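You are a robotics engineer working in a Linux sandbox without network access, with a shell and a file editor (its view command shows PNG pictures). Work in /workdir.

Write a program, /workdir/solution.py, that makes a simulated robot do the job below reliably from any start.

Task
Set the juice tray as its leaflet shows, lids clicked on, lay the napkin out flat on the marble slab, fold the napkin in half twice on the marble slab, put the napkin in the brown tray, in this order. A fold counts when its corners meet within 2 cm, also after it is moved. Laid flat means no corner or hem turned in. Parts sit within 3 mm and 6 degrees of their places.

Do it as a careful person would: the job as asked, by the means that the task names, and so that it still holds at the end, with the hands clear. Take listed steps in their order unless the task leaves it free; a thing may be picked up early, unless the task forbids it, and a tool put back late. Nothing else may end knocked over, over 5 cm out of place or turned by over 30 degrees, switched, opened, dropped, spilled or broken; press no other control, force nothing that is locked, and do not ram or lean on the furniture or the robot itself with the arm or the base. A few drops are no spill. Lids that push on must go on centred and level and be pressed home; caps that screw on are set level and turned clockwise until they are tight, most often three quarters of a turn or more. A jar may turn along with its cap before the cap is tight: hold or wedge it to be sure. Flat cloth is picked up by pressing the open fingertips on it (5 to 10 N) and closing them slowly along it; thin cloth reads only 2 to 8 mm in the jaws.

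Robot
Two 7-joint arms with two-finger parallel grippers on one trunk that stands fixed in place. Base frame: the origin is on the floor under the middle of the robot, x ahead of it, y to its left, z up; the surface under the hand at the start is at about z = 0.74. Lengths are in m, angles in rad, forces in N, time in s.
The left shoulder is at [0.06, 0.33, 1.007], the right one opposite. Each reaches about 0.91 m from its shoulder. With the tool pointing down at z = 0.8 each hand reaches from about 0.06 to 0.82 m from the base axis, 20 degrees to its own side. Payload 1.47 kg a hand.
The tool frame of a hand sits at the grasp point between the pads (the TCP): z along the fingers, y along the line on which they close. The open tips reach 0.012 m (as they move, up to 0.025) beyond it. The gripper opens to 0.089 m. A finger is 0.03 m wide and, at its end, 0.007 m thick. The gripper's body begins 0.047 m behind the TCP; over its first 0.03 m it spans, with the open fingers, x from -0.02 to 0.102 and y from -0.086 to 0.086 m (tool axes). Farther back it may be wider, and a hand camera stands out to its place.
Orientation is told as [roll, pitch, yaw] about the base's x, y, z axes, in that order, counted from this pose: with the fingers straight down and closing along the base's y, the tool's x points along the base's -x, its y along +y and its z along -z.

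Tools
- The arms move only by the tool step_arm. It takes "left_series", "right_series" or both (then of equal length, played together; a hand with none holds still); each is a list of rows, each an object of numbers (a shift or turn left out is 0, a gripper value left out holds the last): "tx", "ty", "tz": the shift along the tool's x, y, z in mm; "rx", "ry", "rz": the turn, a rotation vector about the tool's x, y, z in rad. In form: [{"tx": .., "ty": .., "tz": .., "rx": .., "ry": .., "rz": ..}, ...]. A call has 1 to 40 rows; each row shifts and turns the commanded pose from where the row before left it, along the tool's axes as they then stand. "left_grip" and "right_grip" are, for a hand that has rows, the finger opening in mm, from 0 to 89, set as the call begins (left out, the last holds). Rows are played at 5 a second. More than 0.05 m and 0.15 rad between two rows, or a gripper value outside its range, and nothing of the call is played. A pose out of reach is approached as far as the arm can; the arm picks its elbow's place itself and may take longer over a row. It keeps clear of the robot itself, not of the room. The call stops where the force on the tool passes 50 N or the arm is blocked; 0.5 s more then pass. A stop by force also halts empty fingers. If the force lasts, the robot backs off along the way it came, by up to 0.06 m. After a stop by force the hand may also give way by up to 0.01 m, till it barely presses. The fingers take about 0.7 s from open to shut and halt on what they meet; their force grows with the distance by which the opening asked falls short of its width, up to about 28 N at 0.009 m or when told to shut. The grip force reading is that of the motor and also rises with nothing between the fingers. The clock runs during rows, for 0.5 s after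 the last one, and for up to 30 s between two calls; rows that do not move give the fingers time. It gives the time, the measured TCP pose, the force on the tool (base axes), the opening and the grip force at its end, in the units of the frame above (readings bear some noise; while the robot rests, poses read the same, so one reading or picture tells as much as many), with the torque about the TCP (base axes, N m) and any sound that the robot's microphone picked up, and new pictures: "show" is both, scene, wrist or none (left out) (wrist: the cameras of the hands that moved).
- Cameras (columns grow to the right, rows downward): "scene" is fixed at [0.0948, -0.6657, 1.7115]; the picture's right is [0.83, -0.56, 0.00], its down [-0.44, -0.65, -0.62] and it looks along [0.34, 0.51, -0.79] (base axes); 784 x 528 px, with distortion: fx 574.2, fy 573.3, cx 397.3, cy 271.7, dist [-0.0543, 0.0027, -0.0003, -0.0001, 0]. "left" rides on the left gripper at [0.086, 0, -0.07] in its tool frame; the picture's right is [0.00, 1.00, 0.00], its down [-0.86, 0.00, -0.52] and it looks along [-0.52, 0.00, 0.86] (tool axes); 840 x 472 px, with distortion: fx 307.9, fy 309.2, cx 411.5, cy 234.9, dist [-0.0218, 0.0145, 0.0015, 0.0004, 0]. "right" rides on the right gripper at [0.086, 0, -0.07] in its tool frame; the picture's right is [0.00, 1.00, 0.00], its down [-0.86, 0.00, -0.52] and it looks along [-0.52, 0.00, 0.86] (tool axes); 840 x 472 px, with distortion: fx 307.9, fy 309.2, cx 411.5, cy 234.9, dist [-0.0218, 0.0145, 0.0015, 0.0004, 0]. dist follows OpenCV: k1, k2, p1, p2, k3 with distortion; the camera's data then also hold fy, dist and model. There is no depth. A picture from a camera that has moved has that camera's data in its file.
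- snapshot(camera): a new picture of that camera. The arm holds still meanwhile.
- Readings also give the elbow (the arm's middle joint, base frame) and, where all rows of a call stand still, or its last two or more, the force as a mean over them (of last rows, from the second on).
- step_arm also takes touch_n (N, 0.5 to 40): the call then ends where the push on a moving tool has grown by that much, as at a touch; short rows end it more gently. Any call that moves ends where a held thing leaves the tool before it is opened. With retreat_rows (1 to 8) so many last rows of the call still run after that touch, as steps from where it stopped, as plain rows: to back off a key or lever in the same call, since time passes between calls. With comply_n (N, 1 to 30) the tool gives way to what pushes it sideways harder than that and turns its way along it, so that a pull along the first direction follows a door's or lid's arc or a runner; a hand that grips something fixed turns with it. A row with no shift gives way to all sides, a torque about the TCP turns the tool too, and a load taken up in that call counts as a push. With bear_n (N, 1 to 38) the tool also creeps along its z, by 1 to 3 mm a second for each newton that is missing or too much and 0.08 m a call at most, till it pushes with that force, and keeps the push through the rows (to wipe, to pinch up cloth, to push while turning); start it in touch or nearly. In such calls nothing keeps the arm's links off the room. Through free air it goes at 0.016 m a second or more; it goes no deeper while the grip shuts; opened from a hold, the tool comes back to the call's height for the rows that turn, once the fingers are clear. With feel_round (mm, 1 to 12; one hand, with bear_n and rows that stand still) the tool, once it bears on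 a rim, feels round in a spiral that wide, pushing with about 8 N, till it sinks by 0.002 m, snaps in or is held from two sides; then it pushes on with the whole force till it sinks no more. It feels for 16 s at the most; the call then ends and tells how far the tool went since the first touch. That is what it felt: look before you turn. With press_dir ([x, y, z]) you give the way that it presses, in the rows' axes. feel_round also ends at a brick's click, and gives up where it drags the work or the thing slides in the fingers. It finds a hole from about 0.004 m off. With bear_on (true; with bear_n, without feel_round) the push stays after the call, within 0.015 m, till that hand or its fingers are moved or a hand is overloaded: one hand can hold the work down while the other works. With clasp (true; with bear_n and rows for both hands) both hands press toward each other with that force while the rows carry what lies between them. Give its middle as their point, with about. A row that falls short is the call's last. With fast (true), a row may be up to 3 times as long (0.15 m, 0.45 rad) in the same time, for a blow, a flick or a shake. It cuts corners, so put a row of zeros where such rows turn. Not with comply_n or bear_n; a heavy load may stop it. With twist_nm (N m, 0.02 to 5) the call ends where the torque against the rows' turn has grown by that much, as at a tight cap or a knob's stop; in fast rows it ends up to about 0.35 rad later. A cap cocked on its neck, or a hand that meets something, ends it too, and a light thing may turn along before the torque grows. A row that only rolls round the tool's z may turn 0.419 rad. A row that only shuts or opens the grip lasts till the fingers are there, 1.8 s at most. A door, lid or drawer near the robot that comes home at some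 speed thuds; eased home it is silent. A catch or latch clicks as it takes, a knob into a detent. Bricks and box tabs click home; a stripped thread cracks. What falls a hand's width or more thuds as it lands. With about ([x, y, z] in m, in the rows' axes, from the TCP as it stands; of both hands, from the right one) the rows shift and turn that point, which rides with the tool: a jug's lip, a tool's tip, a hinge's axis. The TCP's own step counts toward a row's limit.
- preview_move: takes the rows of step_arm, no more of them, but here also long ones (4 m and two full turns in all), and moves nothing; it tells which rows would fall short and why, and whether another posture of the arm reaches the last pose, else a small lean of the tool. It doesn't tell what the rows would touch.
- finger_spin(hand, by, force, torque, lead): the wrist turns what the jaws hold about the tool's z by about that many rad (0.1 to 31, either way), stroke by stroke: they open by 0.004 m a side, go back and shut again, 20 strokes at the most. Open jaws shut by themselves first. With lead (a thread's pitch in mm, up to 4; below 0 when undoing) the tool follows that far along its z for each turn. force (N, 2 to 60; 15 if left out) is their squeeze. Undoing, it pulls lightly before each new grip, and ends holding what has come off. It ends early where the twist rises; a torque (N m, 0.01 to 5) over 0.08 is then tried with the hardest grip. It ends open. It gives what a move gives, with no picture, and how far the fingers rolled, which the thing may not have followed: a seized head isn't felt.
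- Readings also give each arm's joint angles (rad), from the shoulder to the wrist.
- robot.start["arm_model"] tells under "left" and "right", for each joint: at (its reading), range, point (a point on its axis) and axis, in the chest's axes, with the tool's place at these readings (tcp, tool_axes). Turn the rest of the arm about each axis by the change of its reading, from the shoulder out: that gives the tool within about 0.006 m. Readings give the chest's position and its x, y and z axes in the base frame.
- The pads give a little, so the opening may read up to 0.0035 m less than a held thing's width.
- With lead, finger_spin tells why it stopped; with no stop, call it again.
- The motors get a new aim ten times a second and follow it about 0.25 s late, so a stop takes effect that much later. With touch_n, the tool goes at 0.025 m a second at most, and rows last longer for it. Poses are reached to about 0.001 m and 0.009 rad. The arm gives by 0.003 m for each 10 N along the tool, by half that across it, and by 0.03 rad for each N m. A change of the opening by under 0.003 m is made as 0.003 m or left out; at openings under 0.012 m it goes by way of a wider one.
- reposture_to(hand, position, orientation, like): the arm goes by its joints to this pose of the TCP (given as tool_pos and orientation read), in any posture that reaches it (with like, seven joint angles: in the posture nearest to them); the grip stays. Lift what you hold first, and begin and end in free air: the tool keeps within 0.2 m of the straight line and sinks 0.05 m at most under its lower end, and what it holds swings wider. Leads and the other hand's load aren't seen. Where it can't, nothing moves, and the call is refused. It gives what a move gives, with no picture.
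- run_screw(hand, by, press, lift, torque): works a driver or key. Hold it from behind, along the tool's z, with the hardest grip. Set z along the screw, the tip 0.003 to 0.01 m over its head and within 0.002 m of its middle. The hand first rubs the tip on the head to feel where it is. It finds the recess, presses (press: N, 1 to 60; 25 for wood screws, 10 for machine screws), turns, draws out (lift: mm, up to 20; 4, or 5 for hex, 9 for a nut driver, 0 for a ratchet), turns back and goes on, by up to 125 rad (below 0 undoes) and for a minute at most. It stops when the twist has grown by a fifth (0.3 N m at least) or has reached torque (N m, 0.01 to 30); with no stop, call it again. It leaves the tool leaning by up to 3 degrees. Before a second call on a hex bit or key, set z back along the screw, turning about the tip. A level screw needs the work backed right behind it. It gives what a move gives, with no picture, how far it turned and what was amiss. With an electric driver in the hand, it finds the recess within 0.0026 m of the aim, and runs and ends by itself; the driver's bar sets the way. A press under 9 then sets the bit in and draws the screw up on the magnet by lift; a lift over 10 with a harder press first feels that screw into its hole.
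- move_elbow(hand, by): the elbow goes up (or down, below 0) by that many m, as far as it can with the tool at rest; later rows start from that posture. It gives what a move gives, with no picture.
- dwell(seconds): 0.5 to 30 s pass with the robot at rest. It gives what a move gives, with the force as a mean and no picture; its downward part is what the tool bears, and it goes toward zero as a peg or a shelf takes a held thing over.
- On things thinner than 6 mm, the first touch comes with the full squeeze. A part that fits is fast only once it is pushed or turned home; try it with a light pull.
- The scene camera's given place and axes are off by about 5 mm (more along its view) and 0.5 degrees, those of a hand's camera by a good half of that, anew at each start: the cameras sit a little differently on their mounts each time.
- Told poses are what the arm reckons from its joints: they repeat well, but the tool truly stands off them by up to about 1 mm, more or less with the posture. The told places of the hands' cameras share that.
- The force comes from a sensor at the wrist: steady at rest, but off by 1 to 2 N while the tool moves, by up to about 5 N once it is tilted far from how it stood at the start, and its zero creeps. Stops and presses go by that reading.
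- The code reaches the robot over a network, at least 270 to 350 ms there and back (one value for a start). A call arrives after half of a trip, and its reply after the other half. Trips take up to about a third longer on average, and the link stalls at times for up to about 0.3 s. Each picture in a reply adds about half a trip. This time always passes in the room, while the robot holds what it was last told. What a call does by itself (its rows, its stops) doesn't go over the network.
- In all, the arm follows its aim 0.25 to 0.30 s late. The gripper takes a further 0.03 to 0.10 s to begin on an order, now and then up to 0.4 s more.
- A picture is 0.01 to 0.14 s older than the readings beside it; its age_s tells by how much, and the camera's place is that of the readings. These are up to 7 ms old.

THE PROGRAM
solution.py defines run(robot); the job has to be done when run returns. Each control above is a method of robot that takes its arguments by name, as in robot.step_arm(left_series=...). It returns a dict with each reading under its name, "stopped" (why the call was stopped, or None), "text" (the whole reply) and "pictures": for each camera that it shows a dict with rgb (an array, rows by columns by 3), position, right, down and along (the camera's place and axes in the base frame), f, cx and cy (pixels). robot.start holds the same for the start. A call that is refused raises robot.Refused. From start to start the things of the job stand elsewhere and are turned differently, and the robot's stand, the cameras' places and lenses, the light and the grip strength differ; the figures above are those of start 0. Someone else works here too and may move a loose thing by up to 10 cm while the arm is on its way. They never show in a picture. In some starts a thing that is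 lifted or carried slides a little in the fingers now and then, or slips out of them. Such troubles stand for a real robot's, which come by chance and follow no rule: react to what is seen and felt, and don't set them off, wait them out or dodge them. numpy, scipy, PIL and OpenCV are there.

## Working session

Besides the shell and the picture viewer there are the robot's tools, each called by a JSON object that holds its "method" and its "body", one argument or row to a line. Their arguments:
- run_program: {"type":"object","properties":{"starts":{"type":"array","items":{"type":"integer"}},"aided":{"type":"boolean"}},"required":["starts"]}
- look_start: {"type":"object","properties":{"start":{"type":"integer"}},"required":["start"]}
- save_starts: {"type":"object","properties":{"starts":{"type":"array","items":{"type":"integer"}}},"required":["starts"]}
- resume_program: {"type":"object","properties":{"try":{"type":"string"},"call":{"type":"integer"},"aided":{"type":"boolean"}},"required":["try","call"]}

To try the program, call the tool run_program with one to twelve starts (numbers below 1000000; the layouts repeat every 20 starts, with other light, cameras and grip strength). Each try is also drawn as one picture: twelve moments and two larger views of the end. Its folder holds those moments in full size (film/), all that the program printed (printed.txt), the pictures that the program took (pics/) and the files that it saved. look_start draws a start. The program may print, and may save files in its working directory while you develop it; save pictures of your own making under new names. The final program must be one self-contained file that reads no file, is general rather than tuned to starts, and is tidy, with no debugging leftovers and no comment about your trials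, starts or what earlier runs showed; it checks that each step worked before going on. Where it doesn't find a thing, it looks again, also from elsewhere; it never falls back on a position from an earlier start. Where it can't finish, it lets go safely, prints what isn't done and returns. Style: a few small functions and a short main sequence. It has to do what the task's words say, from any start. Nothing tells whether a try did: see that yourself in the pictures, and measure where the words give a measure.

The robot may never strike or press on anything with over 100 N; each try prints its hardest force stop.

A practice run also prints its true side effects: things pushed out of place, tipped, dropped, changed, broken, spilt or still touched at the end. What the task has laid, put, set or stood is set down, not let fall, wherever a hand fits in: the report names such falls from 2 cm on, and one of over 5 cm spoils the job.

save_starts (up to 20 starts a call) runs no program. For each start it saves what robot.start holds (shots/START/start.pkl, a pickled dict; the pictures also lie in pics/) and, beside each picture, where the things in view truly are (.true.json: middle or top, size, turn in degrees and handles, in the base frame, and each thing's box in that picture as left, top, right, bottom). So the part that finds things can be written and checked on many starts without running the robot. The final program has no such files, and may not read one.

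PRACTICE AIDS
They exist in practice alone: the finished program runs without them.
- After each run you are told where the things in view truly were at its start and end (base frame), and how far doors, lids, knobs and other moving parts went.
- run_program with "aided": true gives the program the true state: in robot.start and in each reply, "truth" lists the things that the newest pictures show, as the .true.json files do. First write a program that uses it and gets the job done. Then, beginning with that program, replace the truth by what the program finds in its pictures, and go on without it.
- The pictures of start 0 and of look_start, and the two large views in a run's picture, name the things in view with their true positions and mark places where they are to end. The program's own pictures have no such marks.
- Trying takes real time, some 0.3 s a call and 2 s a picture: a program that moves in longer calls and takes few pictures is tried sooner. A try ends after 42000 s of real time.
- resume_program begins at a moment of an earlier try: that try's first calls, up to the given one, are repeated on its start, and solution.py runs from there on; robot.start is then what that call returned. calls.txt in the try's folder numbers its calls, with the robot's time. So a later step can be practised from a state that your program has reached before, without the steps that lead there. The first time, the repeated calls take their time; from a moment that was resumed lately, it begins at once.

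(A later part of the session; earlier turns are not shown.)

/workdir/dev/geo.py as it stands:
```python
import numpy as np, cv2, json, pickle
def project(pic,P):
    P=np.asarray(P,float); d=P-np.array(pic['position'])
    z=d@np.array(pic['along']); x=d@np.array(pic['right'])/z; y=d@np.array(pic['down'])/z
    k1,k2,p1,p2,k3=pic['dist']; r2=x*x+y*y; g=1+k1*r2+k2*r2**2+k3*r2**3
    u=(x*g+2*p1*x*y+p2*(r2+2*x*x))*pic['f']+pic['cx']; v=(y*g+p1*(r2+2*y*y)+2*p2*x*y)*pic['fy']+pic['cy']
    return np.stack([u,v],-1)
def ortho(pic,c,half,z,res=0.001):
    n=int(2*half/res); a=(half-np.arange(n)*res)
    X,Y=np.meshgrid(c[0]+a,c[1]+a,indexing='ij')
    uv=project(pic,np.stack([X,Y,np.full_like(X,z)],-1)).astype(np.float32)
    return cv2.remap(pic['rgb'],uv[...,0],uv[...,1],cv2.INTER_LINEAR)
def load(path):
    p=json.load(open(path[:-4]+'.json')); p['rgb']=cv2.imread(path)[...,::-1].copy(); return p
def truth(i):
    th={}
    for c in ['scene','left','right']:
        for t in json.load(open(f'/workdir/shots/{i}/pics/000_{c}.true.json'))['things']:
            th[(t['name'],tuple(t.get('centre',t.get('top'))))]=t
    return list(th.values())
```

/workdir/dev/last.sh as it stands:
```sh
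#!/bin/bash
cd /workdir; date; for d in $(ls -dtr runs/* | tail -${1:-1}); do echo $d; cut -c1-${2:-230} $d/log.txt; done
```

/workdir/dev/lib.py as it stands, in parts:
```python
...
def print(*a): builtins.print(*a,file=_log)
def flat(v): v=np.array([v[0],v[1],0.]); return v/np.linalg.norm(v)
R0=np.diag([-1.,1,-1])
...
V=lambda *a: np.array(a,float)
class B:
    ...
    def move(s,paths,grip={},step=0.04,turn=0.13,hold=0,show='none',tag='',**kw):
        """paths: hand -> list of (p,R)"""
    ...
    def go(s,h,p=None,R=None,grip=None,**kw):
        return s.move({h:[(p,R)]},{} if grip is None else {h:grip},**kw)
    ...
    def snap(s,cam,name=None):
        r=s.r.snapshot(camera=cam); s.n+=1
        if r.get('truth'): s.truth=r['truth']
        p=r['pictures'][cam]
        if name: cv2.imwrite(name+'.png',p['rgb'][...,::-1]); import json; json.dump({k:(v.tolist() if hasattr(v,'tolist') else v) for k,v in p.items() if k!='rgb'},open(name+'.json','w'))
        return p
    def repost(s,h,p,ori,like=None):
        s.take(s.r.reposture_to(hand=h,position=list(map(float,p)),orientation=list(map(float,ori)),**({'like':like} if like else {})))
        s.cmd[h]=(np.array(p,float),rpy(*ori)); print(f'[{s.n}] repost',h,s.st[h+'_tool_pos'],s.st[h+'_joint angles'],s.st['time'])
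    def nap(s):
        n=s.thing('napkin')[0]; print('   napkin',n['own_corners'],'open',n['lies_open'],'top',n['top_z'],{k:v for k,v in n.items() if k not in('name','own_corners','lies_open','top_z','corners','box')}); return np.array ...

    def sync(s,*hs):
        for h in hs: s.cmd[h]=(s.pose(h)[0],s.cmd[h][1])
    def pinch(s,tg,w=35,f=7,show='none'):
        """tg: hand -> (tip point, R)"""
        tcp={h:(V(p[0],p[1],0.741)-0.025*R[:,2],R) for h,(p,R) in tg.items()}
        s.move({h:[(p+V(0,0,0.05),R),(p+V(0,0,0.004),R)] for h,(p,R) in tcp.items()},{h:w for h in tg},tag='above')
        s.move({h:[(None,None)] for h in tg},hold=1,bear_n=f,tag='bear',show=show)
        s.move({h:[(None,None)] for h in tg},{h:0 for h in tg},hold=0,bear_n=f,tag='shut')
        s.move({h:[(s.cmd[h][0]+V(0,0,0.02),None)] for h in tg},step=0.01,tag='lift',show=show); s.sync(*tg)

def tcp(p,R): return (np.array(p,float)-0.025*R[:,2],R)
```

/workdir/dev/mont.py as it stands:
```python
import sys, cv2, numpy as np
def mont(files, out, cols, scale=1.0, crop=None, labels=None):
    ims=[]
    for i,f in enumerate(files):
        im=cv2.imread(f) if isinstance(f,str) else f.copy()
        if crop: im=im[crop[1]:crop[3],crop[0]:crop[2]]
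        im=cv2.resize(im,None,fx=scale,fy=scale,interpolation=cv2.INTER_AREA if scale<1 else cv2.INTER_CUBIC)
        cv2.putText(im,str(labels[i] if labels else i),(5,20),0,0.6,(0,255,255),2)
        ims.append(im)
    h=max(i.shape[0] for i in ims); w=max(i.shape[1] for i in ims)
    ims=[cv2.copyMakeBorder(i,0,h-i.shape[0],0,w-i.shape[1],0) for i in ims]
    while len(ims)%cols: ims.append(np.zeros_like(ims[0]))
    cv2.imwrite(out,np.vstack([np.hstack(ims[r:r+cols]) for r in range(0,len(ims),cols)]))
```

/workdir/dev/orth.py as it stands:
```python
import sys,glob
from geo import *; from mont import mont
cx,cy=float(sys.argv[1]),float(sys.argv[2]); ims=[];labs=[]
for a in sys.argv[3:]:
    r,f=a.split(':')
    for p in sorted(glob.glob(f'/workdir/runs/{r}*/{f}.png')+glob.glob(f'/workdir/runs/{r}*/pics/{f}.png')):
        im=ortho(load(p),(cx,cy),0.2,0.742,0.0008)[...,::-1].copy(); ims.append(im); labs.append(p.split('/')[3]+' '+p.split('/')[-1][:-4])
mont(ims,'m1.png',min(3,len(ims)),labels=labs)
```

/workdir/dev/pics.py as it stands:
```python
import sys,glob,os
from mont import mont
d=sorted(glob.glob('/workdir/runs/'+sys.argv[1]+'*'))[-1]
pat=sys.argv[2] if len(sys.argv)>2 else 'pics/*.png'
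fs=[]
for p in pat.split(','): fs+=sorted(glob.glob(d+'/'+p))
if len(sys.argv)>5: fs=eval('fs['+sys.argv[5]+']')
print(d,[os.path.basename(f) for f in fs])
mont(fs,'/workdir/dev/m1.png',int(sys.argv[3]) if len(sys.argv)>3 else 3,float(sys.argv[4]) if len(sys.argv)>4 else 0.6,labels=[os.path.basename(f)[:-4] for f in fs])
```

View /workdir/dev/m1.png

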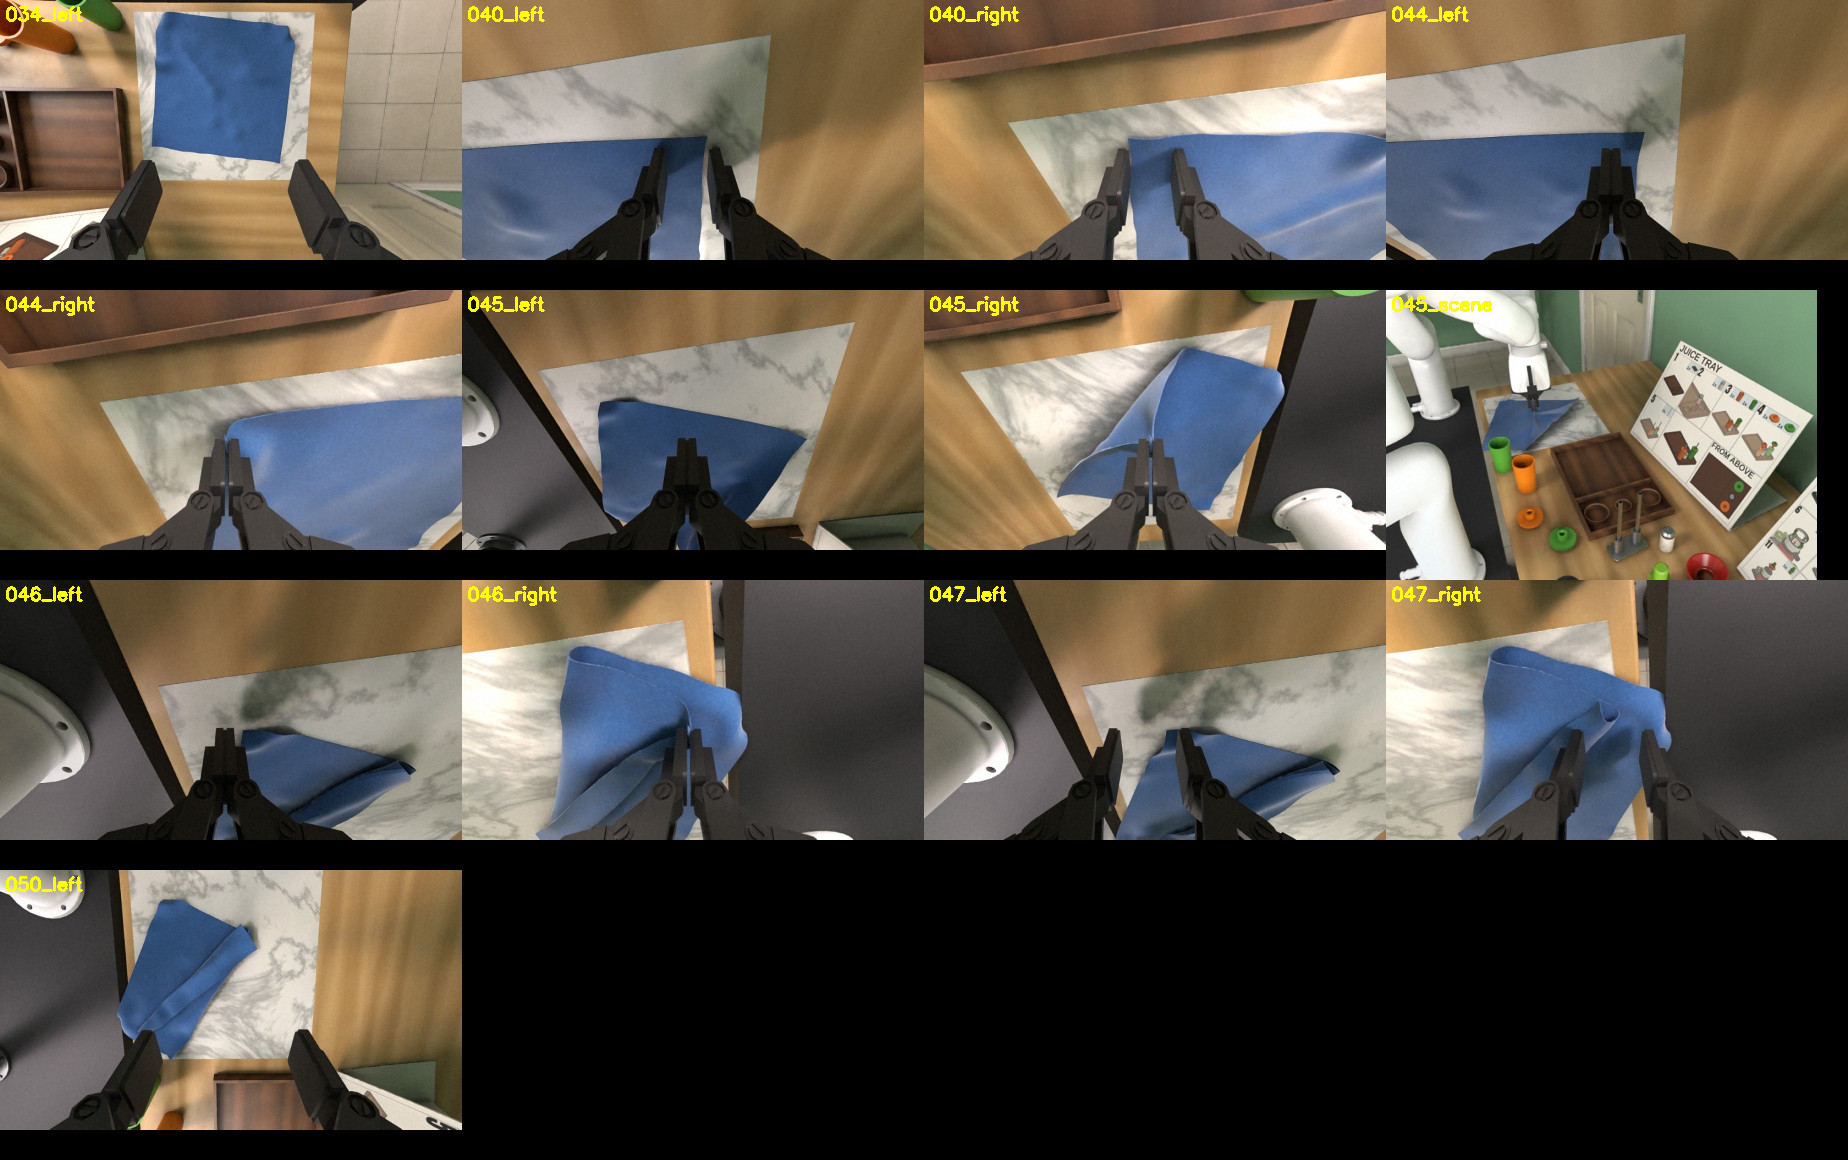

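```bash
cd /workdir; ls -l --time-style=full-iso runs/004_start*/solution.py runs/004_start*/printed.txt runs/004_start*/film.png runs/007*/solution.py runs/007*/log.txt runs/007*/film.png runs/002*/solution.py runs/002*/printed.txt | awk '{print $7,$9}'; grep -o "'left hand out of reach.*" runs/007*/log.txt runs/006*/log.txt | cut -c1-300
cat > dev/kin.py <<'E'
import numpy as np, pickle
from scipy.spatial.transform import Rotation as Rot
from scipy.optimize import least_squares
S0=pickle.load(open('/workdir/shots/0/start.pkl','rb'))
AM=S0['arm_model']; CH=np.array([0,0,1.0069])
def fk(h,q,pts=False):
    m=AM[h]; R=np.eye(3); t=np.zeros(3); out=[]
    for i in range(7):
        a=np.array(m['axis'][i]); a=a/np.linalg.norm(a); p=np.array(m['point'][i])
        out.append(R@p+t+CH)
        Ri=Rot.from_rotvec(a*(q[i]-m['at'][i])).as_matrix()
        t=R@(p-Ri@p)+t; R=R@Ri
    P=R@np.array(m['tcp'])+t+CH; A=R@np.array(m['tool_axes']).T
    return (P,A,np.array(out)) if pts else (P,A)
def ik(h,p,R,q0,w=0.003):
    lo,hi=np.array(AM[h]['range']).T
    def f(q):
        P,A=fk(h,q); return np.r_[P-p,0.3*Rot.from_matrix(R.T@A).as_rotvec(),w*q[2],w*0.1*(q-q0)]
    r=least_squares(f,np.clip(q0,lo+1e-3,hi-1e-3),bounds=(lo,hi))
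    return r.x,np.linalg.norm(r.fun[:6])
E
cd dev; python3 - <<'E'
from kin import *
np.set_printoptions(precision=3,suppress=True,linewidth=160)
R0=np.diag([-1.,1,-1])
def down(yaw=0,lean=(0,0)): return Rot.from_rotvec([lean[1],-lean[0],0]).as_matrix()@Rot.from_euler('z',yaw).as_matrix()@R0
print(fk('left',[-0.093, -0.209, 0.115, 2.405, 0.028, 0.942, 1.58]))
for z in (0.765,0.85,1.05):
  for lean in (-0.4,0,0.3,0.6):
    ok=[]
    for r in np.arange(0.1,0.92,0.02):
        q,e=ik('left',np.array([0.06+r,0.33,z]),down(-1.57,(lean,0)),np.array([0,0.2,0,1.9,0,1.4,1.6]))
        if e<0.001: ok.append(r)
    print(z,lean,round(min(ok),2),round(max(ok),2))
for r in (0.15,0.18,0.22,0.3,0.5,0.7):
    q,e=ik('left',np.array([0.06+r,0.33,0.765]),down(-1.57),np.array([0,0.2,0,1.9,0,1.4,1.6])); print(r,q,fk('left',q,True)[2][[3,4,6]].ravel())
E
```

```text
23:13:25.382158768 runs/002_start0/printed.txt
23:12:45.980127406 runs/002_start0/solution.py
00:00:00.000000000 runs/004_start2/film.png
23:23:12.268969660 runs/004_start2/printed.txt
23:20:04.364958286 runs/004_start2/solution.py
00:00:00.000000000 runs/004_start7/film.png
23:24:27.960972426 runs/004_start7/printed.txt
23:19:56.794568448 runs/004_start7/solution.py
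00:00:00.000000000 runs/007_start7/film.png
23:45:37.004577314 runs/007_start7/log.txt
23:39:36.493979312 runs/007_start7/solution.py
runs/007_start7/log.txt:'left hand out of reach, approached as far as the arm can': "row 9 (row 9: the arm would meet the robot's body; short by 0.009 m and 0.0 rad)"} wall 145
runs/006_start7/log.txt:'left hand out of reach, approached as far as the arm can': "row 21 (row 21: the arm would meet the robot's body; short by 0.004 m and 0.0 rad)"} wall 104
(array([0.45, 0.32, 0.92]), array([[-0.006,  1.   ,  0.002],
       [ 1.   ,  0.006,  0.001],
       [ 0.001,  0.002, -1.   ]]))
0.765 -0.4 0.1 0.62
0.765 0 0.18 0.72
0.765 0.3 0.2 0.78
0.765 0.6 0.26 0.84
0.85 -0.4 0.1 0.6
0.85 0 0.14 0.7
0.85 0.3 0.24 0.78
0.85 0.6 0.26 0.84
1.05 -0.4 0.1 0.54
1.05 0 0.1 0.64
1.05 0.3 0.1 0.74
1.05 0.6 0.1 0.8
0.15 [-0.769 -1.834  1.601  3.159  1.564  1.865  0.776] [-0.107  0.096  0.929  0.182  0.276  1.017  0.231  0.33   0.917]
0.18 [-0.711 -1.067  1.296  3.159  1.304  1.063  0.841] [-0.096  0.129  1.161  0.184  0.279  1.012  0.241  0.33   0.915]
0.22 [ 0.001 -0.376 -0.     3.125 -0.     0.392  1.572] [0.001 0.33  1.299 0.204 0.33  1.012 0.28  0.33  0.915]
0.3 [ 0.    -0.083 -0.     2.856 -0.     0.369  1.572] [0.088 0.33  1.303 0.284 0.33  1.012 0.36  0.33  0.915]
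0.5 [ 0.     0.423  0.     2.125 -0.     0.593  1.572] [0.228 0.33  1.252 0.484 0.33  1.012 0.56  0.33  0.915]
0.7 [ 0.     1.083  0.     0.957 -0.     1.101  1.572] [0.343 0.33  1.098 0.684 0.33  1.012 0.76  0.33  0.915]
```

```bash
cd /workdir; cat >> dev/lib.py <<'E'
def variant(tag):
    k=0
    while True:
        try: os.mkdir(f'/tmp/var_{tag}_{k}'); print('VARIANT',k); return k
        except FileExistsError: k+=1
E
cat > solution.py <<'E'
import sys; sys.path.insert(0,'/workdir/dev')
from lib import *
def run(robot):
    b=B(robot); k=variant('a')
    S=V(0.365,0.175,0.74)
    oc=b.nap(); oc[:,2]=0.741
    FL,FR=oc[0],oc[1]
    u=flat(FR-FL); n=V(u[1],-u[0],0)   # n toward robot
    ang=np.arctan2(-n[1],-n[0]); L=0.273
    yl,yr,a,s,w=[(-1.57,1.57,0.017,0.022,22),(-1.57,1.57,0.024,0.022,32),(-3.14,3.14,0.013,0.022,26)][k]
    b.repost('left',[0.45,0.32,0.92],[0,0,yl],like=[0,0,0,1.9,0,1.4,3.14+yl])
    RL,RR=down(ang+yl),down(ang+yr)
    PL,PR=FL+n*a+u*s,FR+n*a-u*s
    b.go('right',V(PR[0],PR[1],0.9),RR)
    tg={'left':(PL,RL),'right':(PR,RR)}
    T={h:tcp(p,R) for h,(p,R) in tg.items()}
    b.move({h:[(p+V(0,0,0.05),R),(p+V(0,0,0.004),R)] for h,(p,R) in T.items()},{h:w for h in tg},tag='above')
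    b.move({h:[(None,None)] for h in tg},hold=3,bear_n=7,tag='bear')
    if k==1: r=b.move({h:[(None,None)] for h in tg},{h:0 for h in tg},tag='shut')
    else: r=b.move({h:[(None,None)] for h in tg},{h:0 for h in tg},bear_n=7,tag='shut')
    print([l for l in r['text'].split('\n') if not l.startswith(('left_','right_','chest'))])
    b.move({h:[(b.cmd[h][0]+V(0,0,0.02),None)] for h in tg},{h:0 for h in tg},step=0.01,tag='lift',show='wrist'); b.sync(*tg)
    b.nap()
    def both(pts,**kw): b.move({'left':[tcp(PL+n*x+V(0,0,h),down(ang+yl,(-0.2*x/0.24,0))) for x,h in pts],'right':[tcp(PR+n*x+V(0,0,h),RR) for x,h in pts]},**kw)
    D=L-2*a
    both([(0.02,0.06),(0.06,0.10),(D/2,0.115)],step=0.025); b.nap()
    both([(D-0.07,0.09),(D-0.02,0.05),(D,0.02)],step=0.025,show='wrist'); b.nap()
    b.move({h:[(None,None)] for h in ('left','right')},{'left':50,'right':50},hold=1,show='wrist'); b.nap()
    b.move({'left':[(b.cmd['left'][0]+V(0,0,0.06),None),(S+V(0.0,-0.06,0.22),down(-1.57,(0,0.4)))],'right':[(b.cmd['right'][0]+V(0,0,0.06),None),(S+V(-0.1,-0.35,0.22),down(1.57))]},{'left':89})
    b.snap('left','top')
    b.nap()
E
```

```text
(no output)
```

{"method": "resume_program", "body": {
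  "try": "006_start7",
  "call": 24,
  "aided": true
}}

```text
start 7: the program ran to its end; ended at 87 s after 11 calls; force stops 0; side effects: none; picture: runs/008_start7/film.png
truly, at the start (base frame, m): white spice shaker middle [0.487, -0.423, 0.767], turned 169.0 degrees; green juice cup middle [0.209, -0.042, 0.782], turned 42.0 degrees; steel straw middle [0.387, -0.398, 0.82], turned -82.0 degrees; orange juice cup middle [0.252, -0.136, 0.782], turned -69.0 degrees; steel straw middle [0.431, -0.392, 0.82], turned -82.0 degrees; green cup lid middle [0.287, -0.329, 0.754], turned -74.0 degrees; orange cup lid middle [0.235, -0.245, 0.754], turned -88.0 degrees; napkin middle [0.519, 0.201, 0.755], its own corners [[0.593, 0.254, 0.757], [0.625, 0.206, 0.741], [0.556, 0.066, 0.747], [0.391, 0.229, 0.741]], 41% lying open; marble slab top [0.365, 0.175, 0.74], turned -90.0 degrees; brown tray top [0.445, -0.135, 0.746], turned -90.0 degrees; brown tray middle [0.445, -0.19, 0.751], turned -90.0 degrees; steel straw holder middle [0.409, -0.395, 0.762], turned -82.0 degrees; leaflet middle [0.707, -0.221, 0.873], turned -83.0 degrees; green pusher middle [0.42, -0.51, 0.781], turned -90.0 degrees; black pulp beaker middle [0.255, -0.472, 0.767], turned -90.0 degrees; green froth sieve middle [0.34, -0.505, 0.752], turned -90.0 degrees
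truly, at the end (base frame, m): white spice shaker middle [0.487, -0.423, 0.767], turned 169.0 degrees; green juice cup middle [0.209, -0.042, 0.782], turned 42.0 degrees; steel straw middle [0.387, -0.398, 0.82], turned -82.0 degrees; orange juice cup middle [0.252, -0.136, 0.782], turned -69.0 degrees; steel straw middle [0.431, -0.392, 0.82], turned -82.0 degrees; green cup lid middle [0.287, -0.329, 0.754], turned -74.0 degrees; orange cup lid middle [0.235, -0.245, 0.754], turned -88.0 degrees; napkin middle [0.346, 0.171, 0.742], its own corners [[0.501, 0.291, 0.741], [0.462, 0.022, 0.741], [0.202, 0.058, 0.741], [0.232, 0.307, 0.742]], 97% lying open; marble slab top [0.365, 0.175, 0.74], turned -90.0 degrees; brown tray top [0.445, -0.135, 0.746], turned -90.0 degrees; brown tray middle [0.445, -0.19, 0.751], turned -90.0 degrees; steel straw holder middle [0.409, -0.395, 0.762], turned -82.0 degrees; black pulp beaker middle [0.255, -0.472, 0.767], turned -90.0 degrees; green froth sieve middle [0.34, -0.505, 0.752], turned -90.0 degrees; green pusher middle [0.42, -0.51, 0.781], turned -90.0 degrees
```

{"method": "resume_program", "body": {
  "try": "006_start7",
  "call": 24,
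  "aided": true
}}

```text
start 7: the program ran to its end; ended at 91 s after 11 calls; force stops 0; side effects: none; picture: runs/009_start7/film.png
truly, at the start (base frame, m): white spice shaker middle [0.487, -0.423, 0.767], turned 169.0 degrees; green juice cup middle [0.209, -0.042, 0.782], turned 42.0 degrees; steel straw middle [0.387, -0.398, 0.82], turned -82.0 degrees; orange juice cup middle [0.252, -0.136, 0.782], turned -69.0 degrees; steel straw middle [0.431, -0.392, 0.82], turned -82.0 degrees; green cup lid middle [0.287, -0.329, 0.754], turned -74.0 degrees; orange cup lid middle [0.235, -0.245, 0.754], turned -88.0 degrees; napkin middle [0.519, 0.201, 0.755], its own corners [[0.593, 0.254, 0.757], [0.625, 0.206, 0.741], [0.556, 0.066, 0.747], [0.391, 0.229, 0.741]], 41% lying open; marble slab top [0.365, 0.175, 0.74], turned -90.0 degrees; brown tray top [0.445, -0.135, 0.746], turned -90.0 degrees; brown tray middle [0.445, -0.19, 0.751], turned -90.0 degrees; steel straw holder middle [0.409, -0.395, 0.762], turned -82.0 degrees; leaflet middle [0.707, -0.221, 0.873], turned -83.0 degrees; green pusher middle [0.42, -0.51, 0.781], turned -90.0 degrees; black pulp beaker middle [0.255, -0.472, 0.767], turned -90.0 degrees; green froth sieve middle [0.34, -0.505, 0.752], turned -90.0 degrees
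truly, at the end (base frame, m): white spice shaker middle [0.487, -0.423, 0.767], turned 169.0 degrees; green juice cup middle [0.209, -0.042, 0.782], turned 42.0 degrees; steel straw middle [0.387, -0.398, 0.82], turned -82.0 degrees; orange juice cup middle [0.252, -0.136, 0.782], turned -69.0 degrees; steel straw middle [0.431, -0.392, 0.82], turned -82.0 degrees; green cup lid middle [0.287, -0.329, 0.754], turned -74.0 degrees; orange cup lid middle [0.235, -0.245, 0.754], turned -88.0 degrees; napkin middle [0.257, 0.174, 0.744], its own corners [[0.257, 0.321, 0.744], [0.244, 0.056, 0.743], [0.216, 0.039, 0.741], [0.235, 0.3, 0.741]], 43% lying open; marble slab top [0.365, 0.175, 0.74], turned -90.0 degrees; brown tray top [0.445, -0.135, 0.746], turned -90.0 degrees; brown tray middle [0.445, -0.19, 0.751], turned -90.0 degrees; steel straw holder middle [0.409, -0.395, 0.762], turned -82.0 degrees; black pulp beaker middle [0.255, -0.472, 0.767], turned -90.0 degrees; green froth sieve middle [0.34, -0.505, 0.752], turned -90.0 degrees; green pusher middle [0.42, -0.51, 0.781], turned -90.0 degrees
```

{"method": "resume_program", "body": {
  "try": "006_start7",
  "call": 24,
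  "aided": true
}}

```text
start 7: the program ran to its end; ended at 87 s after 11 calls; force stops 0; side effects: none; picture: runs/010_start7/film.png
truly, at the start (base frame, m): white spice shaker middle [0.487, -0.423, 0.767], turned 169.0 degrees; green juice cup middle [0.209, -0.042, 0.782], turned 42.0 degrees; steel straw middle [0.387, -0.398, 0.82], turned -82.0 degrees; orange juice cup middle [0.252, -0.136, 0.782], turned -69.0 degrees; steel straw middle [0.431, -0.392, 0.82], turned -82.0 degrees; green cup lid middle [0.287, -0.329, 0.754], turned -74.0 degrees; orange cup lid middle [0.235, -0.245, 0.754], turned -88.0 degrees; napkin middle [0.519, 0.201, 0.755], its own corners [[0.593, 0.254, 0.757], [0.625, 0.206, 0.741], [0.556, 0.066, 0.747], [0.391, 0.229, 0.741]], 41% lying open; marble slab top [0.365, 0.175, 0.74], turned -90.0 degrees; brown tray top [0.445, -0.135, 0.746], turned -90.0 degrees; brown tray middle [0.445, -0.19, 0.751], turned -90.0 degrees; steel straw holder middle [0.409, -0.395, 0.762], turned -82.0 degrees; leaflet middle [0.707, -0.221, 0.873], turned -83.0 degrees; green pusher middle [0.42, -0.51, 0.781], turned -90.0 degrees; black pulp beaker middle [0.255, -0.472, 0.767], turned -90.0 degrees; green froth sieve middle [0.34, -0.505, 0.752], turned -90.0 degrees
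truly, at the end (base frame, m): white spice shaker middle [0.487, -0.423, 0.767], turned 169.0 degrees; green juice cup middle [0.209, -0.042, 0.782], turned 42.0 degrees; steel straw middle [0.387, -0.398, 0.82], turned -82.0 degrees; orange juice cup middle [0.252, -0.136, 0.782], turned -69.0 degrees; steel straw middle [0.431, -0.392, 0.82], turned -82.0 degrees; green cup lid middle [0.287, -0.329, 0.754], turned -74.0 degrees; orange cup lid middle [0.235, -0.245, 0.754], turned -88.0 degrees; napkin middle [0.347, 0.171, 0.741], its own corners [[0.496, 0.291, 0.741], [0.464, 0.028, 0.741], [0.203, 0.058, 0.741], [0.231, 0.307, 0.742]], 96% lying open; marble slab top [0.365, 0.175, 0.74], turned -90.0 degrees; brown tray top [0.445, -0.135, 0.746], turned -90.0 degrees; brown tray middle [0.445, -0.19, 0.751], turned -90.0 degrees; steel straw holder middle [0.409, -0.395, 0.762], turned -82.0 degrees; black pulp beaker middle [0.255, -0.472, 0.767], turned -90.0 degrees; green froth sieve middle [0.34, -0.505, 0.752], turned -90.0 degrees; green pusher middle [0.42, -0.51, 0.781], turned -90.0 degrees
```

```bash
cd /workdir/dev; ./last.sh 3 215 | grep -v 'repost\|above'; python3 orth.py 0.365 0.175 008:top 009:top 010:top
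```

```text
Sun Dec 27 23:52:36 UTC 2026
runs/008_start7
VARIANT 0
   napkin [[0.496, 0.292, 0.741], [0.458, 0.023, 0.742], [0.203, 0.057, 0.741], [0.227, 0.298, 0.744]] open 0.95 top 0.757 {'centre': [0.343, 0.17, 0.742]}
[2]  t=68.9 | r [0.4441 0.0473 0.8997] e=[-0.1  0.1 -0.3] F=[-0.5, 0.0, 0.1] w=0.0397 gf=0.1   wall 11
[4] bear t=72.6 | l [0.4772 0.2724 0.767 ] e=[ 1.1 -0.2 -3. ] F=[-1.9, -0.1, 7.7] w=0.0221 gf=0.8 | r [0.4453 0.0481 0.7669] e=[ 1.1  0.9 -3.1] F=[-1.2, -1.1, 7.4] w=0.0216 gf=0.2   wall 21
[5] shut t=74.7 | l [0.4776 0.2723 0.7662] e=[ 0.4 -0.1 -0.8] F=[-0.3, -0.7, 7.1] w=0.0 gf=20.5 | r [0.4455 0.0481 0.7662] e=[ 0.2  0.  -0.7] F=[-0.6, -0.9, 7.1] w=0.0 gf=20.3   wall 37
['time: 74.7', "left joints allow a turn about the tool's z of: [5.411, -1.571]", "right joints allow a turn about the tool's z of: [1.222, -6.109]"]
[6] lift t=76.0 | l [0.4757 0.273  0.7823] e=[-1.9  0.7 -3.9] F=[0.0, -0.2, 0.0] w=0.0 gf=20.4 | r [0.4439 0.0472 0.7828] e=[-1.6 -0.9 -3.4] F=[-0.2, 0.0, -0.2] w=0.0 gf=20.2   wall 44
   napkin [[0.501, 0.291, 0.741], [0.462, 0.022, 0.741], [0.202, 0.058, 0.741], [0.232, 0.307, 0.742]] open 0.97 top 0.753 {'centre': [0.346, 0.171, 0.742]}
[7]  t=78.9 | l [0.3595 0.2886 0.8805] e=[-0.8 -0.7 -0.4] F=[0.8, -0.4, -0.2] w=0.0 gf=20.7 | r [0.3267 0.0637 0.8805] e=[ 0.8 -0.2 -0.5] F=[-0.2, 0.1, -0.1] w=0.0 gf=20.3   wall 48
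   napkin [[0.501, 0.291, 0.741], [0.462, 0.022, 0.741], [0.202, 0.058, 0.741], [0.232, 0.307, 0.742]] open 0.97 top 0.753 {'centre': [0.346, 0.171, 0.742]}
[8]  t=81.4 | l [0.2437 0.306  0.7855] e=[-0.7 -0.  -0. ] F=[0.1, -0.1, -0.2] w=0.0 gf=20.4 | r [0.2084 0.0802 0.7857] e=[ 0.8 -0.4 -0.3] F=[-0.2, 0.0, 0.1] w=0.0 gf=19.8   wall 53
   napkin [[0.501, 0.291, 0.741], [0.462, 0.022, 0.741], [0.202, 0.058, 0.741], [0.232, 0.307, 0.742]] open 0.97 top 0.753 {'centre': [0.346, 0.171, 0.742]}
[9]  t=83.5 | l [0.2442 0.3058 0.7861] e=[-0.2 -0.2  0.6] F=[-0.1, 0.0, 0.1] w=0.05 gf=0.0 | r [0.2084 0.0803 0.7861] e=[ 0.8 -0.3  0.1] F=[0.0, 0.0, 0.1] w=0.05 gf=0.1   wall 56
   napkin [[0.501, 0.291, 0.741], [0.462, 0.022, 0.741], [0.202, 0.058, 0.741], [0.232, 0.307, 0.742]] open 0.97 top 0.753 {'centre': [0.346, 0.171, 0.742]}
[10]  t=86.7 | l [0.3655 0.1143 0.9602] e=[ 0.5 -0.7  0.2] F=[0.7, -0.4, -0.3] w=0.0888 gf=0.2 | r [ 0.2656 -0.1753  0.9593] e=[ 0.6 -0.3 -0.7] F=[-0.1, 0.2, 0.1] w=0.05 gf=0.1   wall 60
   napkin [[0.501, 0.291, 0.741], [0.462, 0.022, 0.741], [0.202, 0.058, 0.741], [0.232, 0.307, 0.742]] open 0.97 top 0.753 {'centre': [0.346, 0.171, 0.742]}
runs/009_start7
VARIANT 1
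   napkin [[0.496, 0.292, 0.741], [0.458, 0.023, 0.742], [0.203, 0.057, 0.741], [0.227, 0.298, 0.744]] open 0.95 top 0.757 {'centre': [0.343, 0.17, 0.742]}
[2]  t=68.7 | r [0.438  0.0479 0.9007] e=[ 0.7 -0.2  0.7] F=[-0.4, -0.2, 0.2] w=0.0397 gf=0.1   wall 11
[4] bear t=72.3 | l [0.4703 0.2732 0.7665] e=[ 1.1 -0.4 -3.5] F=[-2.2, -0.2, 8.8] w=0.0323 gf=1.3 | r [0.4383 0.0486 0.7665] e=[ 1.   0.5 -3.5] F=[-0.5, -0.3, 6.8] w=0.0319 gf=0.6   wall 20
[5] shut t=78.2 | l [0.4708 0.2724 0.7665] e=[ 0.5 -0.8  0. ] F=[0.3, -0.8, 7.0] w=0.0036 gf=2.8 | r [0.4382 0.0494 0.7669] e=[-0.1  0.8  0.4] F=[-1.0, -0.1, 8.4] w=0.0088 gf=24.7   wall 62
['time: 78.2', "left joints allow a turn about the tool's z of: [5.411, -1.571]", "right joints allow a turn about the tool's z of: [1.222, -6.109]"]
[6] lift t=80.0 | l [0.4691 0.2727 0.7824] e=[-1.2 -0.5 -4.1] F=[0.0, -0.4, -0.5] w=0.0017 gf=24.9 | r [0.4372 0.0475 0.7818] e=[-1.1 -1.1 -4.7] F=[-0.3, 0.4, -0.1] w=0.0021 gf=10.3   wall 82
   napkin [[0.472, 0.289, 0.752], [0.45, 0.033, 0.748], [0.222, 0.042, 0.741], [0.239, 0.296, 0.741]] open 0.89 top 0.77 {'centre': [0.357, 0.162, 0.744]}
[7]  t=82.8 | l [0.3594 0.2894 0.8808] e=[-0.7  0.1 -0.1] F=[0.4, -0.4, -0.2] w=0.0017 gf=25.0 | r [0.326  0.0643 0.8815] e=[0.1 0.4 0.5] F=[-0.1, 0.4, -0.4] w=0.0021 gf=9.7   wall 100
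   napkin [[0.359, 0.306, 0.85], [0.339, 0.05, 0.848], [0.222, 0.042, 0.741], [0.24, 0.295, 0.741]] open 0.49 top 0.872 {'centre': [0.312, 0.169, 0.783]}
[8]  t=85.1 | l [0.2503 0.3053 0.7851] e=[-0.7  0.3 -0.5] F=[0.4, -0.4, -0.3] w=0.0017 gf=24.9 | r [0.2142 0.0805 0.7862] e=[-0.3  0.9  0.2] F=[-0.1, 0.1, 0.1] w=0.0021 gf=9.8   wall 116
   napkin [[0.247, 0.322, 0.754], [0.225, 0.066, 0.749], [0.215, 0.039, 0.741], [0.236, 0.299, 0.741]] open 0.42 top 0.773 {'centre': [0.257, 0.175, 0.745]}
[9]  t=87.2 | l [0.2507 0.3053 0.7855] e=[-0.3  0.3 -0.1] F=[0.0, -0.3, -0.3] w=0.0504 gf=0.1 | r [0.2142 0.0805 0.7864] e=[-0.3  0.9  0.4] F=[-0.1, 0.0, 0.3] w=0.0496 gf=0.0   wall 128
   napkin [[0.257, 0.321, 0.744], [0.244, 0.056, 0.743], [0.216, 0.039, 0.741], [0.235, 0.3, 0.741]] open 0.43 top 0.76 {'centre': [0.257, 0.174, 0.744]}
[10]  t=90.4 | l [0.3647 0.116  0.9608] e=[-0.3  1.   0.8] F=[-0.3, -0.1, 0.3] w=0.0884 gf=0.0 | r [ 0.2652 -0.1748  0.9602] e=[0.2 0.2 0.2] F=[-0.3, 0.1, 0.0] w=0.0496 gf=0.1   wall 132
   napkin [[0.257, 0.321, 0.744], [0.244, 0.056, 0.743], [0.216, 0.039, 0.741], [0.235, 0.3, 0.741]] open 0.43 top 0.76 {'centre': [0.257, 0.174, 0.744]}
runs/010_start7
VARIANT 2
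   napkin [[0.496, 0.292, 0.741], [0.458, 0.023, 0.742], [0.203, 0.057, 0.741], [0.227, 0.298, 0.744]] open 0.95 top 0.757 {'centre': [0.343, 0.17, 0.742]}
[2]  t=68.0 | r [0.4482 0.047  0.8992] e=[-0.   0.4 -0.8] F=[-0.7, 0.2, 0.1] w=0.0397 gf=0.1   wall 9
[4] bear t=71.6 | l [0.4808 0.2718 0.7669] e=[ 0.7 -0.2 -3.1] F=[-1.5, -0.8, 7.4] w=0.026 gf=0.5 | r [0.4484 0.0474 0.7667] e=[ 0.2  0.8 -3.3] F=[-0.9, -1.2, 7.3] w=0.026 gf=0.5   wall 21
[5] shut t=73.0 | l [0.4816 0.2718 0.7662] e=[ 0.8  0.  -0.7] F=[-1.0, 0.6, 7.7] w=0.0 gf=19.9 | r [0.449  0.0473 0.766 ] e=[ 0.6 -0.1 -0.7] F=[0.0, -1.1, 7.3] w=0.0 gf=20.3   wall 30
['time: 73.0', "left joints allow a turn about the tool's z of: [3.84, -3.84]", "right joints allow a turn about the tool's z of: [1.571, -4.712]"]
[6] lift t=74.2 | l [0.4796 0.2718 0.7819] e=[-2.   0.  -4.3] F=[0.2, 0.1, 0.0] w=0.0 gf=19.9 | r [0.4472 0.0467 0.7822] e=[-1.8 -0.6 -3.8] F=[-0.2, 0.0, -0.2] w=0.0 gf=20.2 stopped in row 2 (left hand): the held th
   napkin [[0.496, 0.291, 0.741], [0.464, 0.028, 0.741], [0.203, 0.058, 0.741], [0.231, 0.307, 0.742]] open 0.96 top 0.753 {'centre': [0.347, 0.171, 0.741]}
[7]  t=77.2 | l [0.3599 0.289  0.8807] e=[-0.4 -0.3 -0.2] F=[0.7, 0.1, -0.3] w=0.0 gf=20.2 | r [0.3257 0.063  0.8807] e=[-0.2 -0.9 -0.3] F=[-0.2, 0.0, -0.2] w=0.0 gf=20.3   wall 43
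   napkin [[0.496, 0.291, 0.741], [0.464, 0.028, 0.741], [0.203, 0.058, 0.741], [0.231, 0.307, 0.742]] open 0.96 top 0.753 {'centre': [0.347, 0.171, 0.741]}
[8]  t=79.7 | l [0.24   0.3068 0.7856] e=[-0.6  0.2  0.1] F=[0.6, -0.3, -0.2] w=0.0 gf=19.9 | r [0.2031 0.0807 0.7861] e=[-0.5 -0.5  0.1] F=[-0.1, -0.1, 0.1] w=0.0 gf=20.1   wall 48
   napkin [[0.496, 0.291, 0.741], [0.464, 0.028, 0.741], [0.203, 0.058, 0.741], [0.231, 0.307, 0.742]] open 0.96 top 0.753 {'centre': [0.347, 0.171, 0.741]}
[9]  t=81.8 | l [0.2404 0.3067 0.7859] e=[-0.2  0.1  0.4] F=[0.2, -0.3, -0.1] w=0.05 gf=0.0 | r [0.2033 0.0806 0.7862] e=[-0.3 -0.6  0.2] F=[-0.3, -0.1, 0.2] w=0.0504 gf=0.1   wall 52
   napkin [[0.496, 0.291, 0.741], [0.464, 0.028, 0.741], [0.203, 0.058, 0.741], [0.231, 0.307, 0.742]] open 0.96 top 0.753 {'centre': [0.347, 0.171, 0.741]}
[10]  t=86.2 | l [0.3657 0.1152 0.9605] e=[0.7 0.2 0.5] F=[0.0, 0.3, -0.4] w=0.0888 gf=0.2 | r [ 0.2653 -0.1762  0.9592] e=[ 0.3 -1.2 -0.8] F=[0.1, 0.2, 0.0] w=0.0504 gf=0.0   wall 57
   napkin [[0.496, 0.291, 0.741], [0.464, 0.028, 0.741], [0.203, 0.058, 0.741], [0.231, 0.307, 0.742]] open 0.96 top 0.753 {'centre': [0.347, 0.171, 0.741]}
```

View /workdir/dev/m1.png

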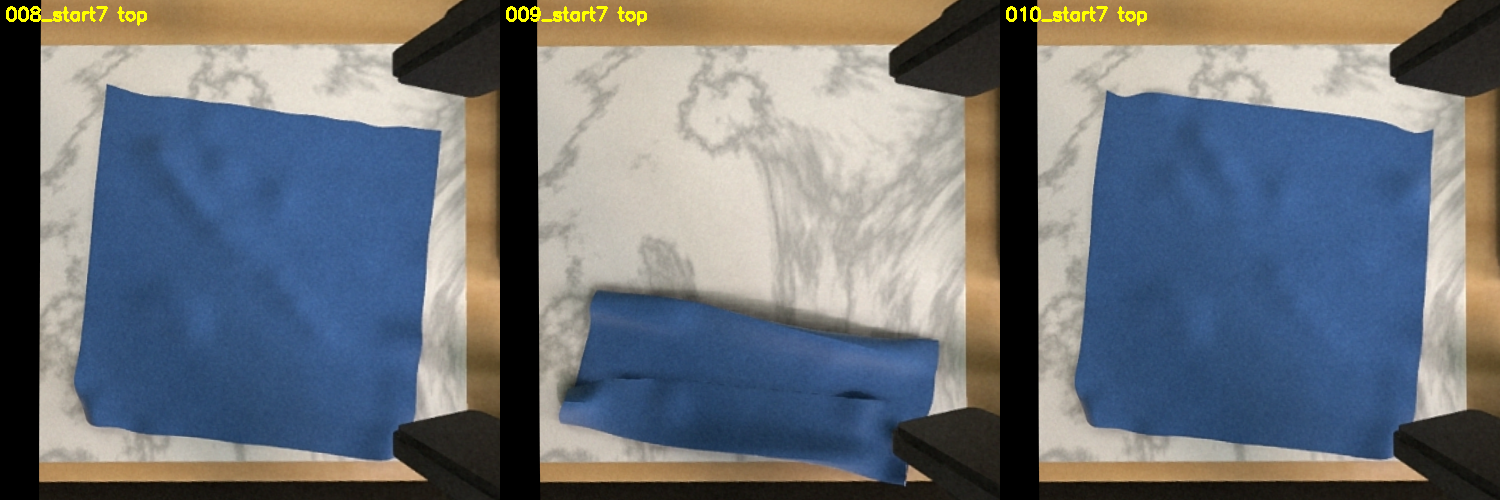

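```bash
cd /workdir/dev; python3 - <<'E'
from mont import mont
import glob
fs=sorted(glob.glob('/workdir/runs/009*/pics/*.png'))[1:7]
mont(fs,'m1.png',2,0.9,crop=(120,40,720,400),labels=[f[-13:-4] for f in fs])
E
```

```text
(no output)
```

View /workdir/dev/m1.png

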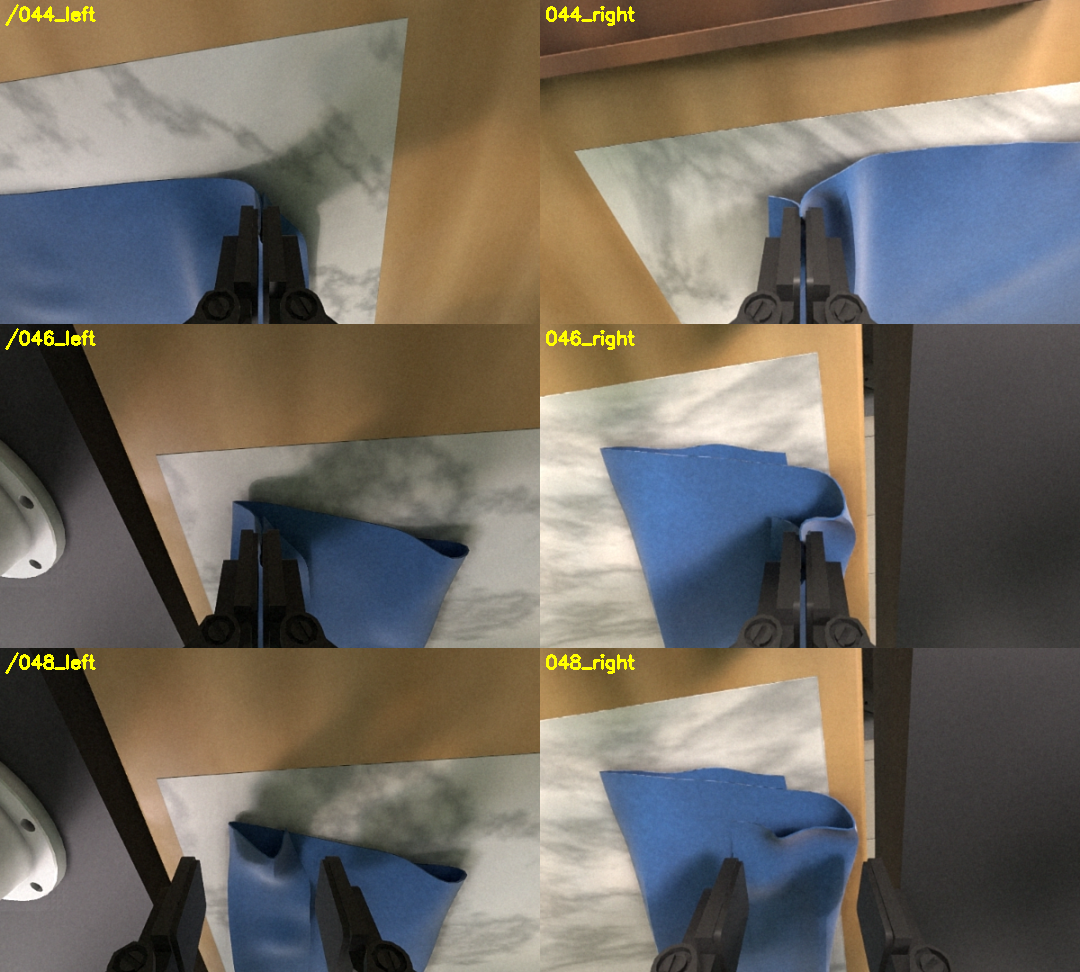

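```bash
cd /workdir
python3 - <<'E'
s=open('/workdir/dev/lib.py').read()
s=s.replace("""        s.move({h:[(None,None)] for h in tg},hold=1,bear_n=f,tag='bear',show=show)""","""        s.move({h:[(None,None)] for h in tg},hold=2,bear_n=f,tag='bear',show=show)""")
s=s.replace("""f" | {h[0]} {p1} e={np.round(e*1000,1)} F={s.st[h+'_force']} w={s.st[h+'_grip_width']} gf={s.st[h+'_grasp_force']}\"""","""f" | {h[0]} {mm(p1)} e{mm(e)} F{s.st[h+'_force']} w={s.st[h+'_grip_width']*1000:.1f} gf={s.st[h+'_grasp_force']}\"""")
s=s.replace("def flat(v)","def mm(v): return str(np.round(np.array(v)*1000).astype(int).tolist()).replace(' ','')\ndef flat(v)")
s=s.replace("""print('   napkin',n['own_corners'],'open',n['lies_open'],'top',n['top_z'],{k:v for k,v in n.items() if k not in('name','own_corners','lies_open','top_z','corners','box')})""","""print('   napkin',mm(n['own_corners']),'open',n['lies_open'],'top',n['top_z'])""")
open('/workdir/dev/lib.py','w').write(s)
E
cat > solution.py <<'E'
import sys; sys.path.insert(0,'/workdir/dev')
from lib import *
def run(robot):
    b=B(robot)
    S=V(0.365,0.175,0.74)
    oc=b.nap(); oc[:,2]=0.741
    FL,FR=oc[0],oc[1]
    u=flat(FR-FL); n=V(u[1],-u[0],0)   # n toward robot
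    ang=np.arctan2(-n[1],-n[0]); L=0.273
    yl,yr,a,s,w=(-1.57,1.57,L/2,0.022,40)
    b.repost('left',[0.45,0.32,0.92],[0,0,yl],like=[0,0,0,1.9,0,1.4,3.14+yl])
    RL,RR=down(ang+yl),down(ang+yr)
    PL,PR=FL+n*a+u*s,FR+n*a-u*s
    b.go('right',V(PR[0],PR[1],0.9),RR)
    b.pinch({'left':(PL,RL),'right':(PR,RR)},w=w)
    b.nap()
    hw=L/2-s
    b.move({'left':[tcp(PL+V(0,0,0.17),RL)],'right':[tcp(PR+V(0,0,0.17),RR)]},step=0.02)
    def both(pts,**kw): b.move({'left':[tcp(S+V(x,hw,h),down(yl,(l,0))) for x,h,l in pts],'right':[tcp(S+V(x,-hw,h),down(yr,(l,0))) for x,h,l in pts]},**kw)
    both([(0.15,0.17,0)],step=0.02,show='both'); b.nap()
    both([(0.13,0.14,0.1),(0.08,0.10,0.25),(0.03,0.05,0.4),(-0.02,0.02,0.5),(-0.03,0.012,0.5)],step=0.02,show='wrist'); b.nap()
    b.move({h:[(None,None)] for h in ('left','right')},{'left':25,'right':25},hold=1,show='wrist'); b.nap()
    b.move({'left':[(b.cmd['left'][0]+V(-0.02,0,0.05),None),(S+V(0.0,-0.06,0.22),down(-1.57,(0,0.4)))],'right':[(b.cmd['right'][0]+V(-0.02,0,0.05),None),(S+V(-0.1,-0.35,0.22),down(1.57))]})
    b.go('left',grip=89)
    b.snap('left','top')
    b.nap()
E
```

```text
(no output)
```

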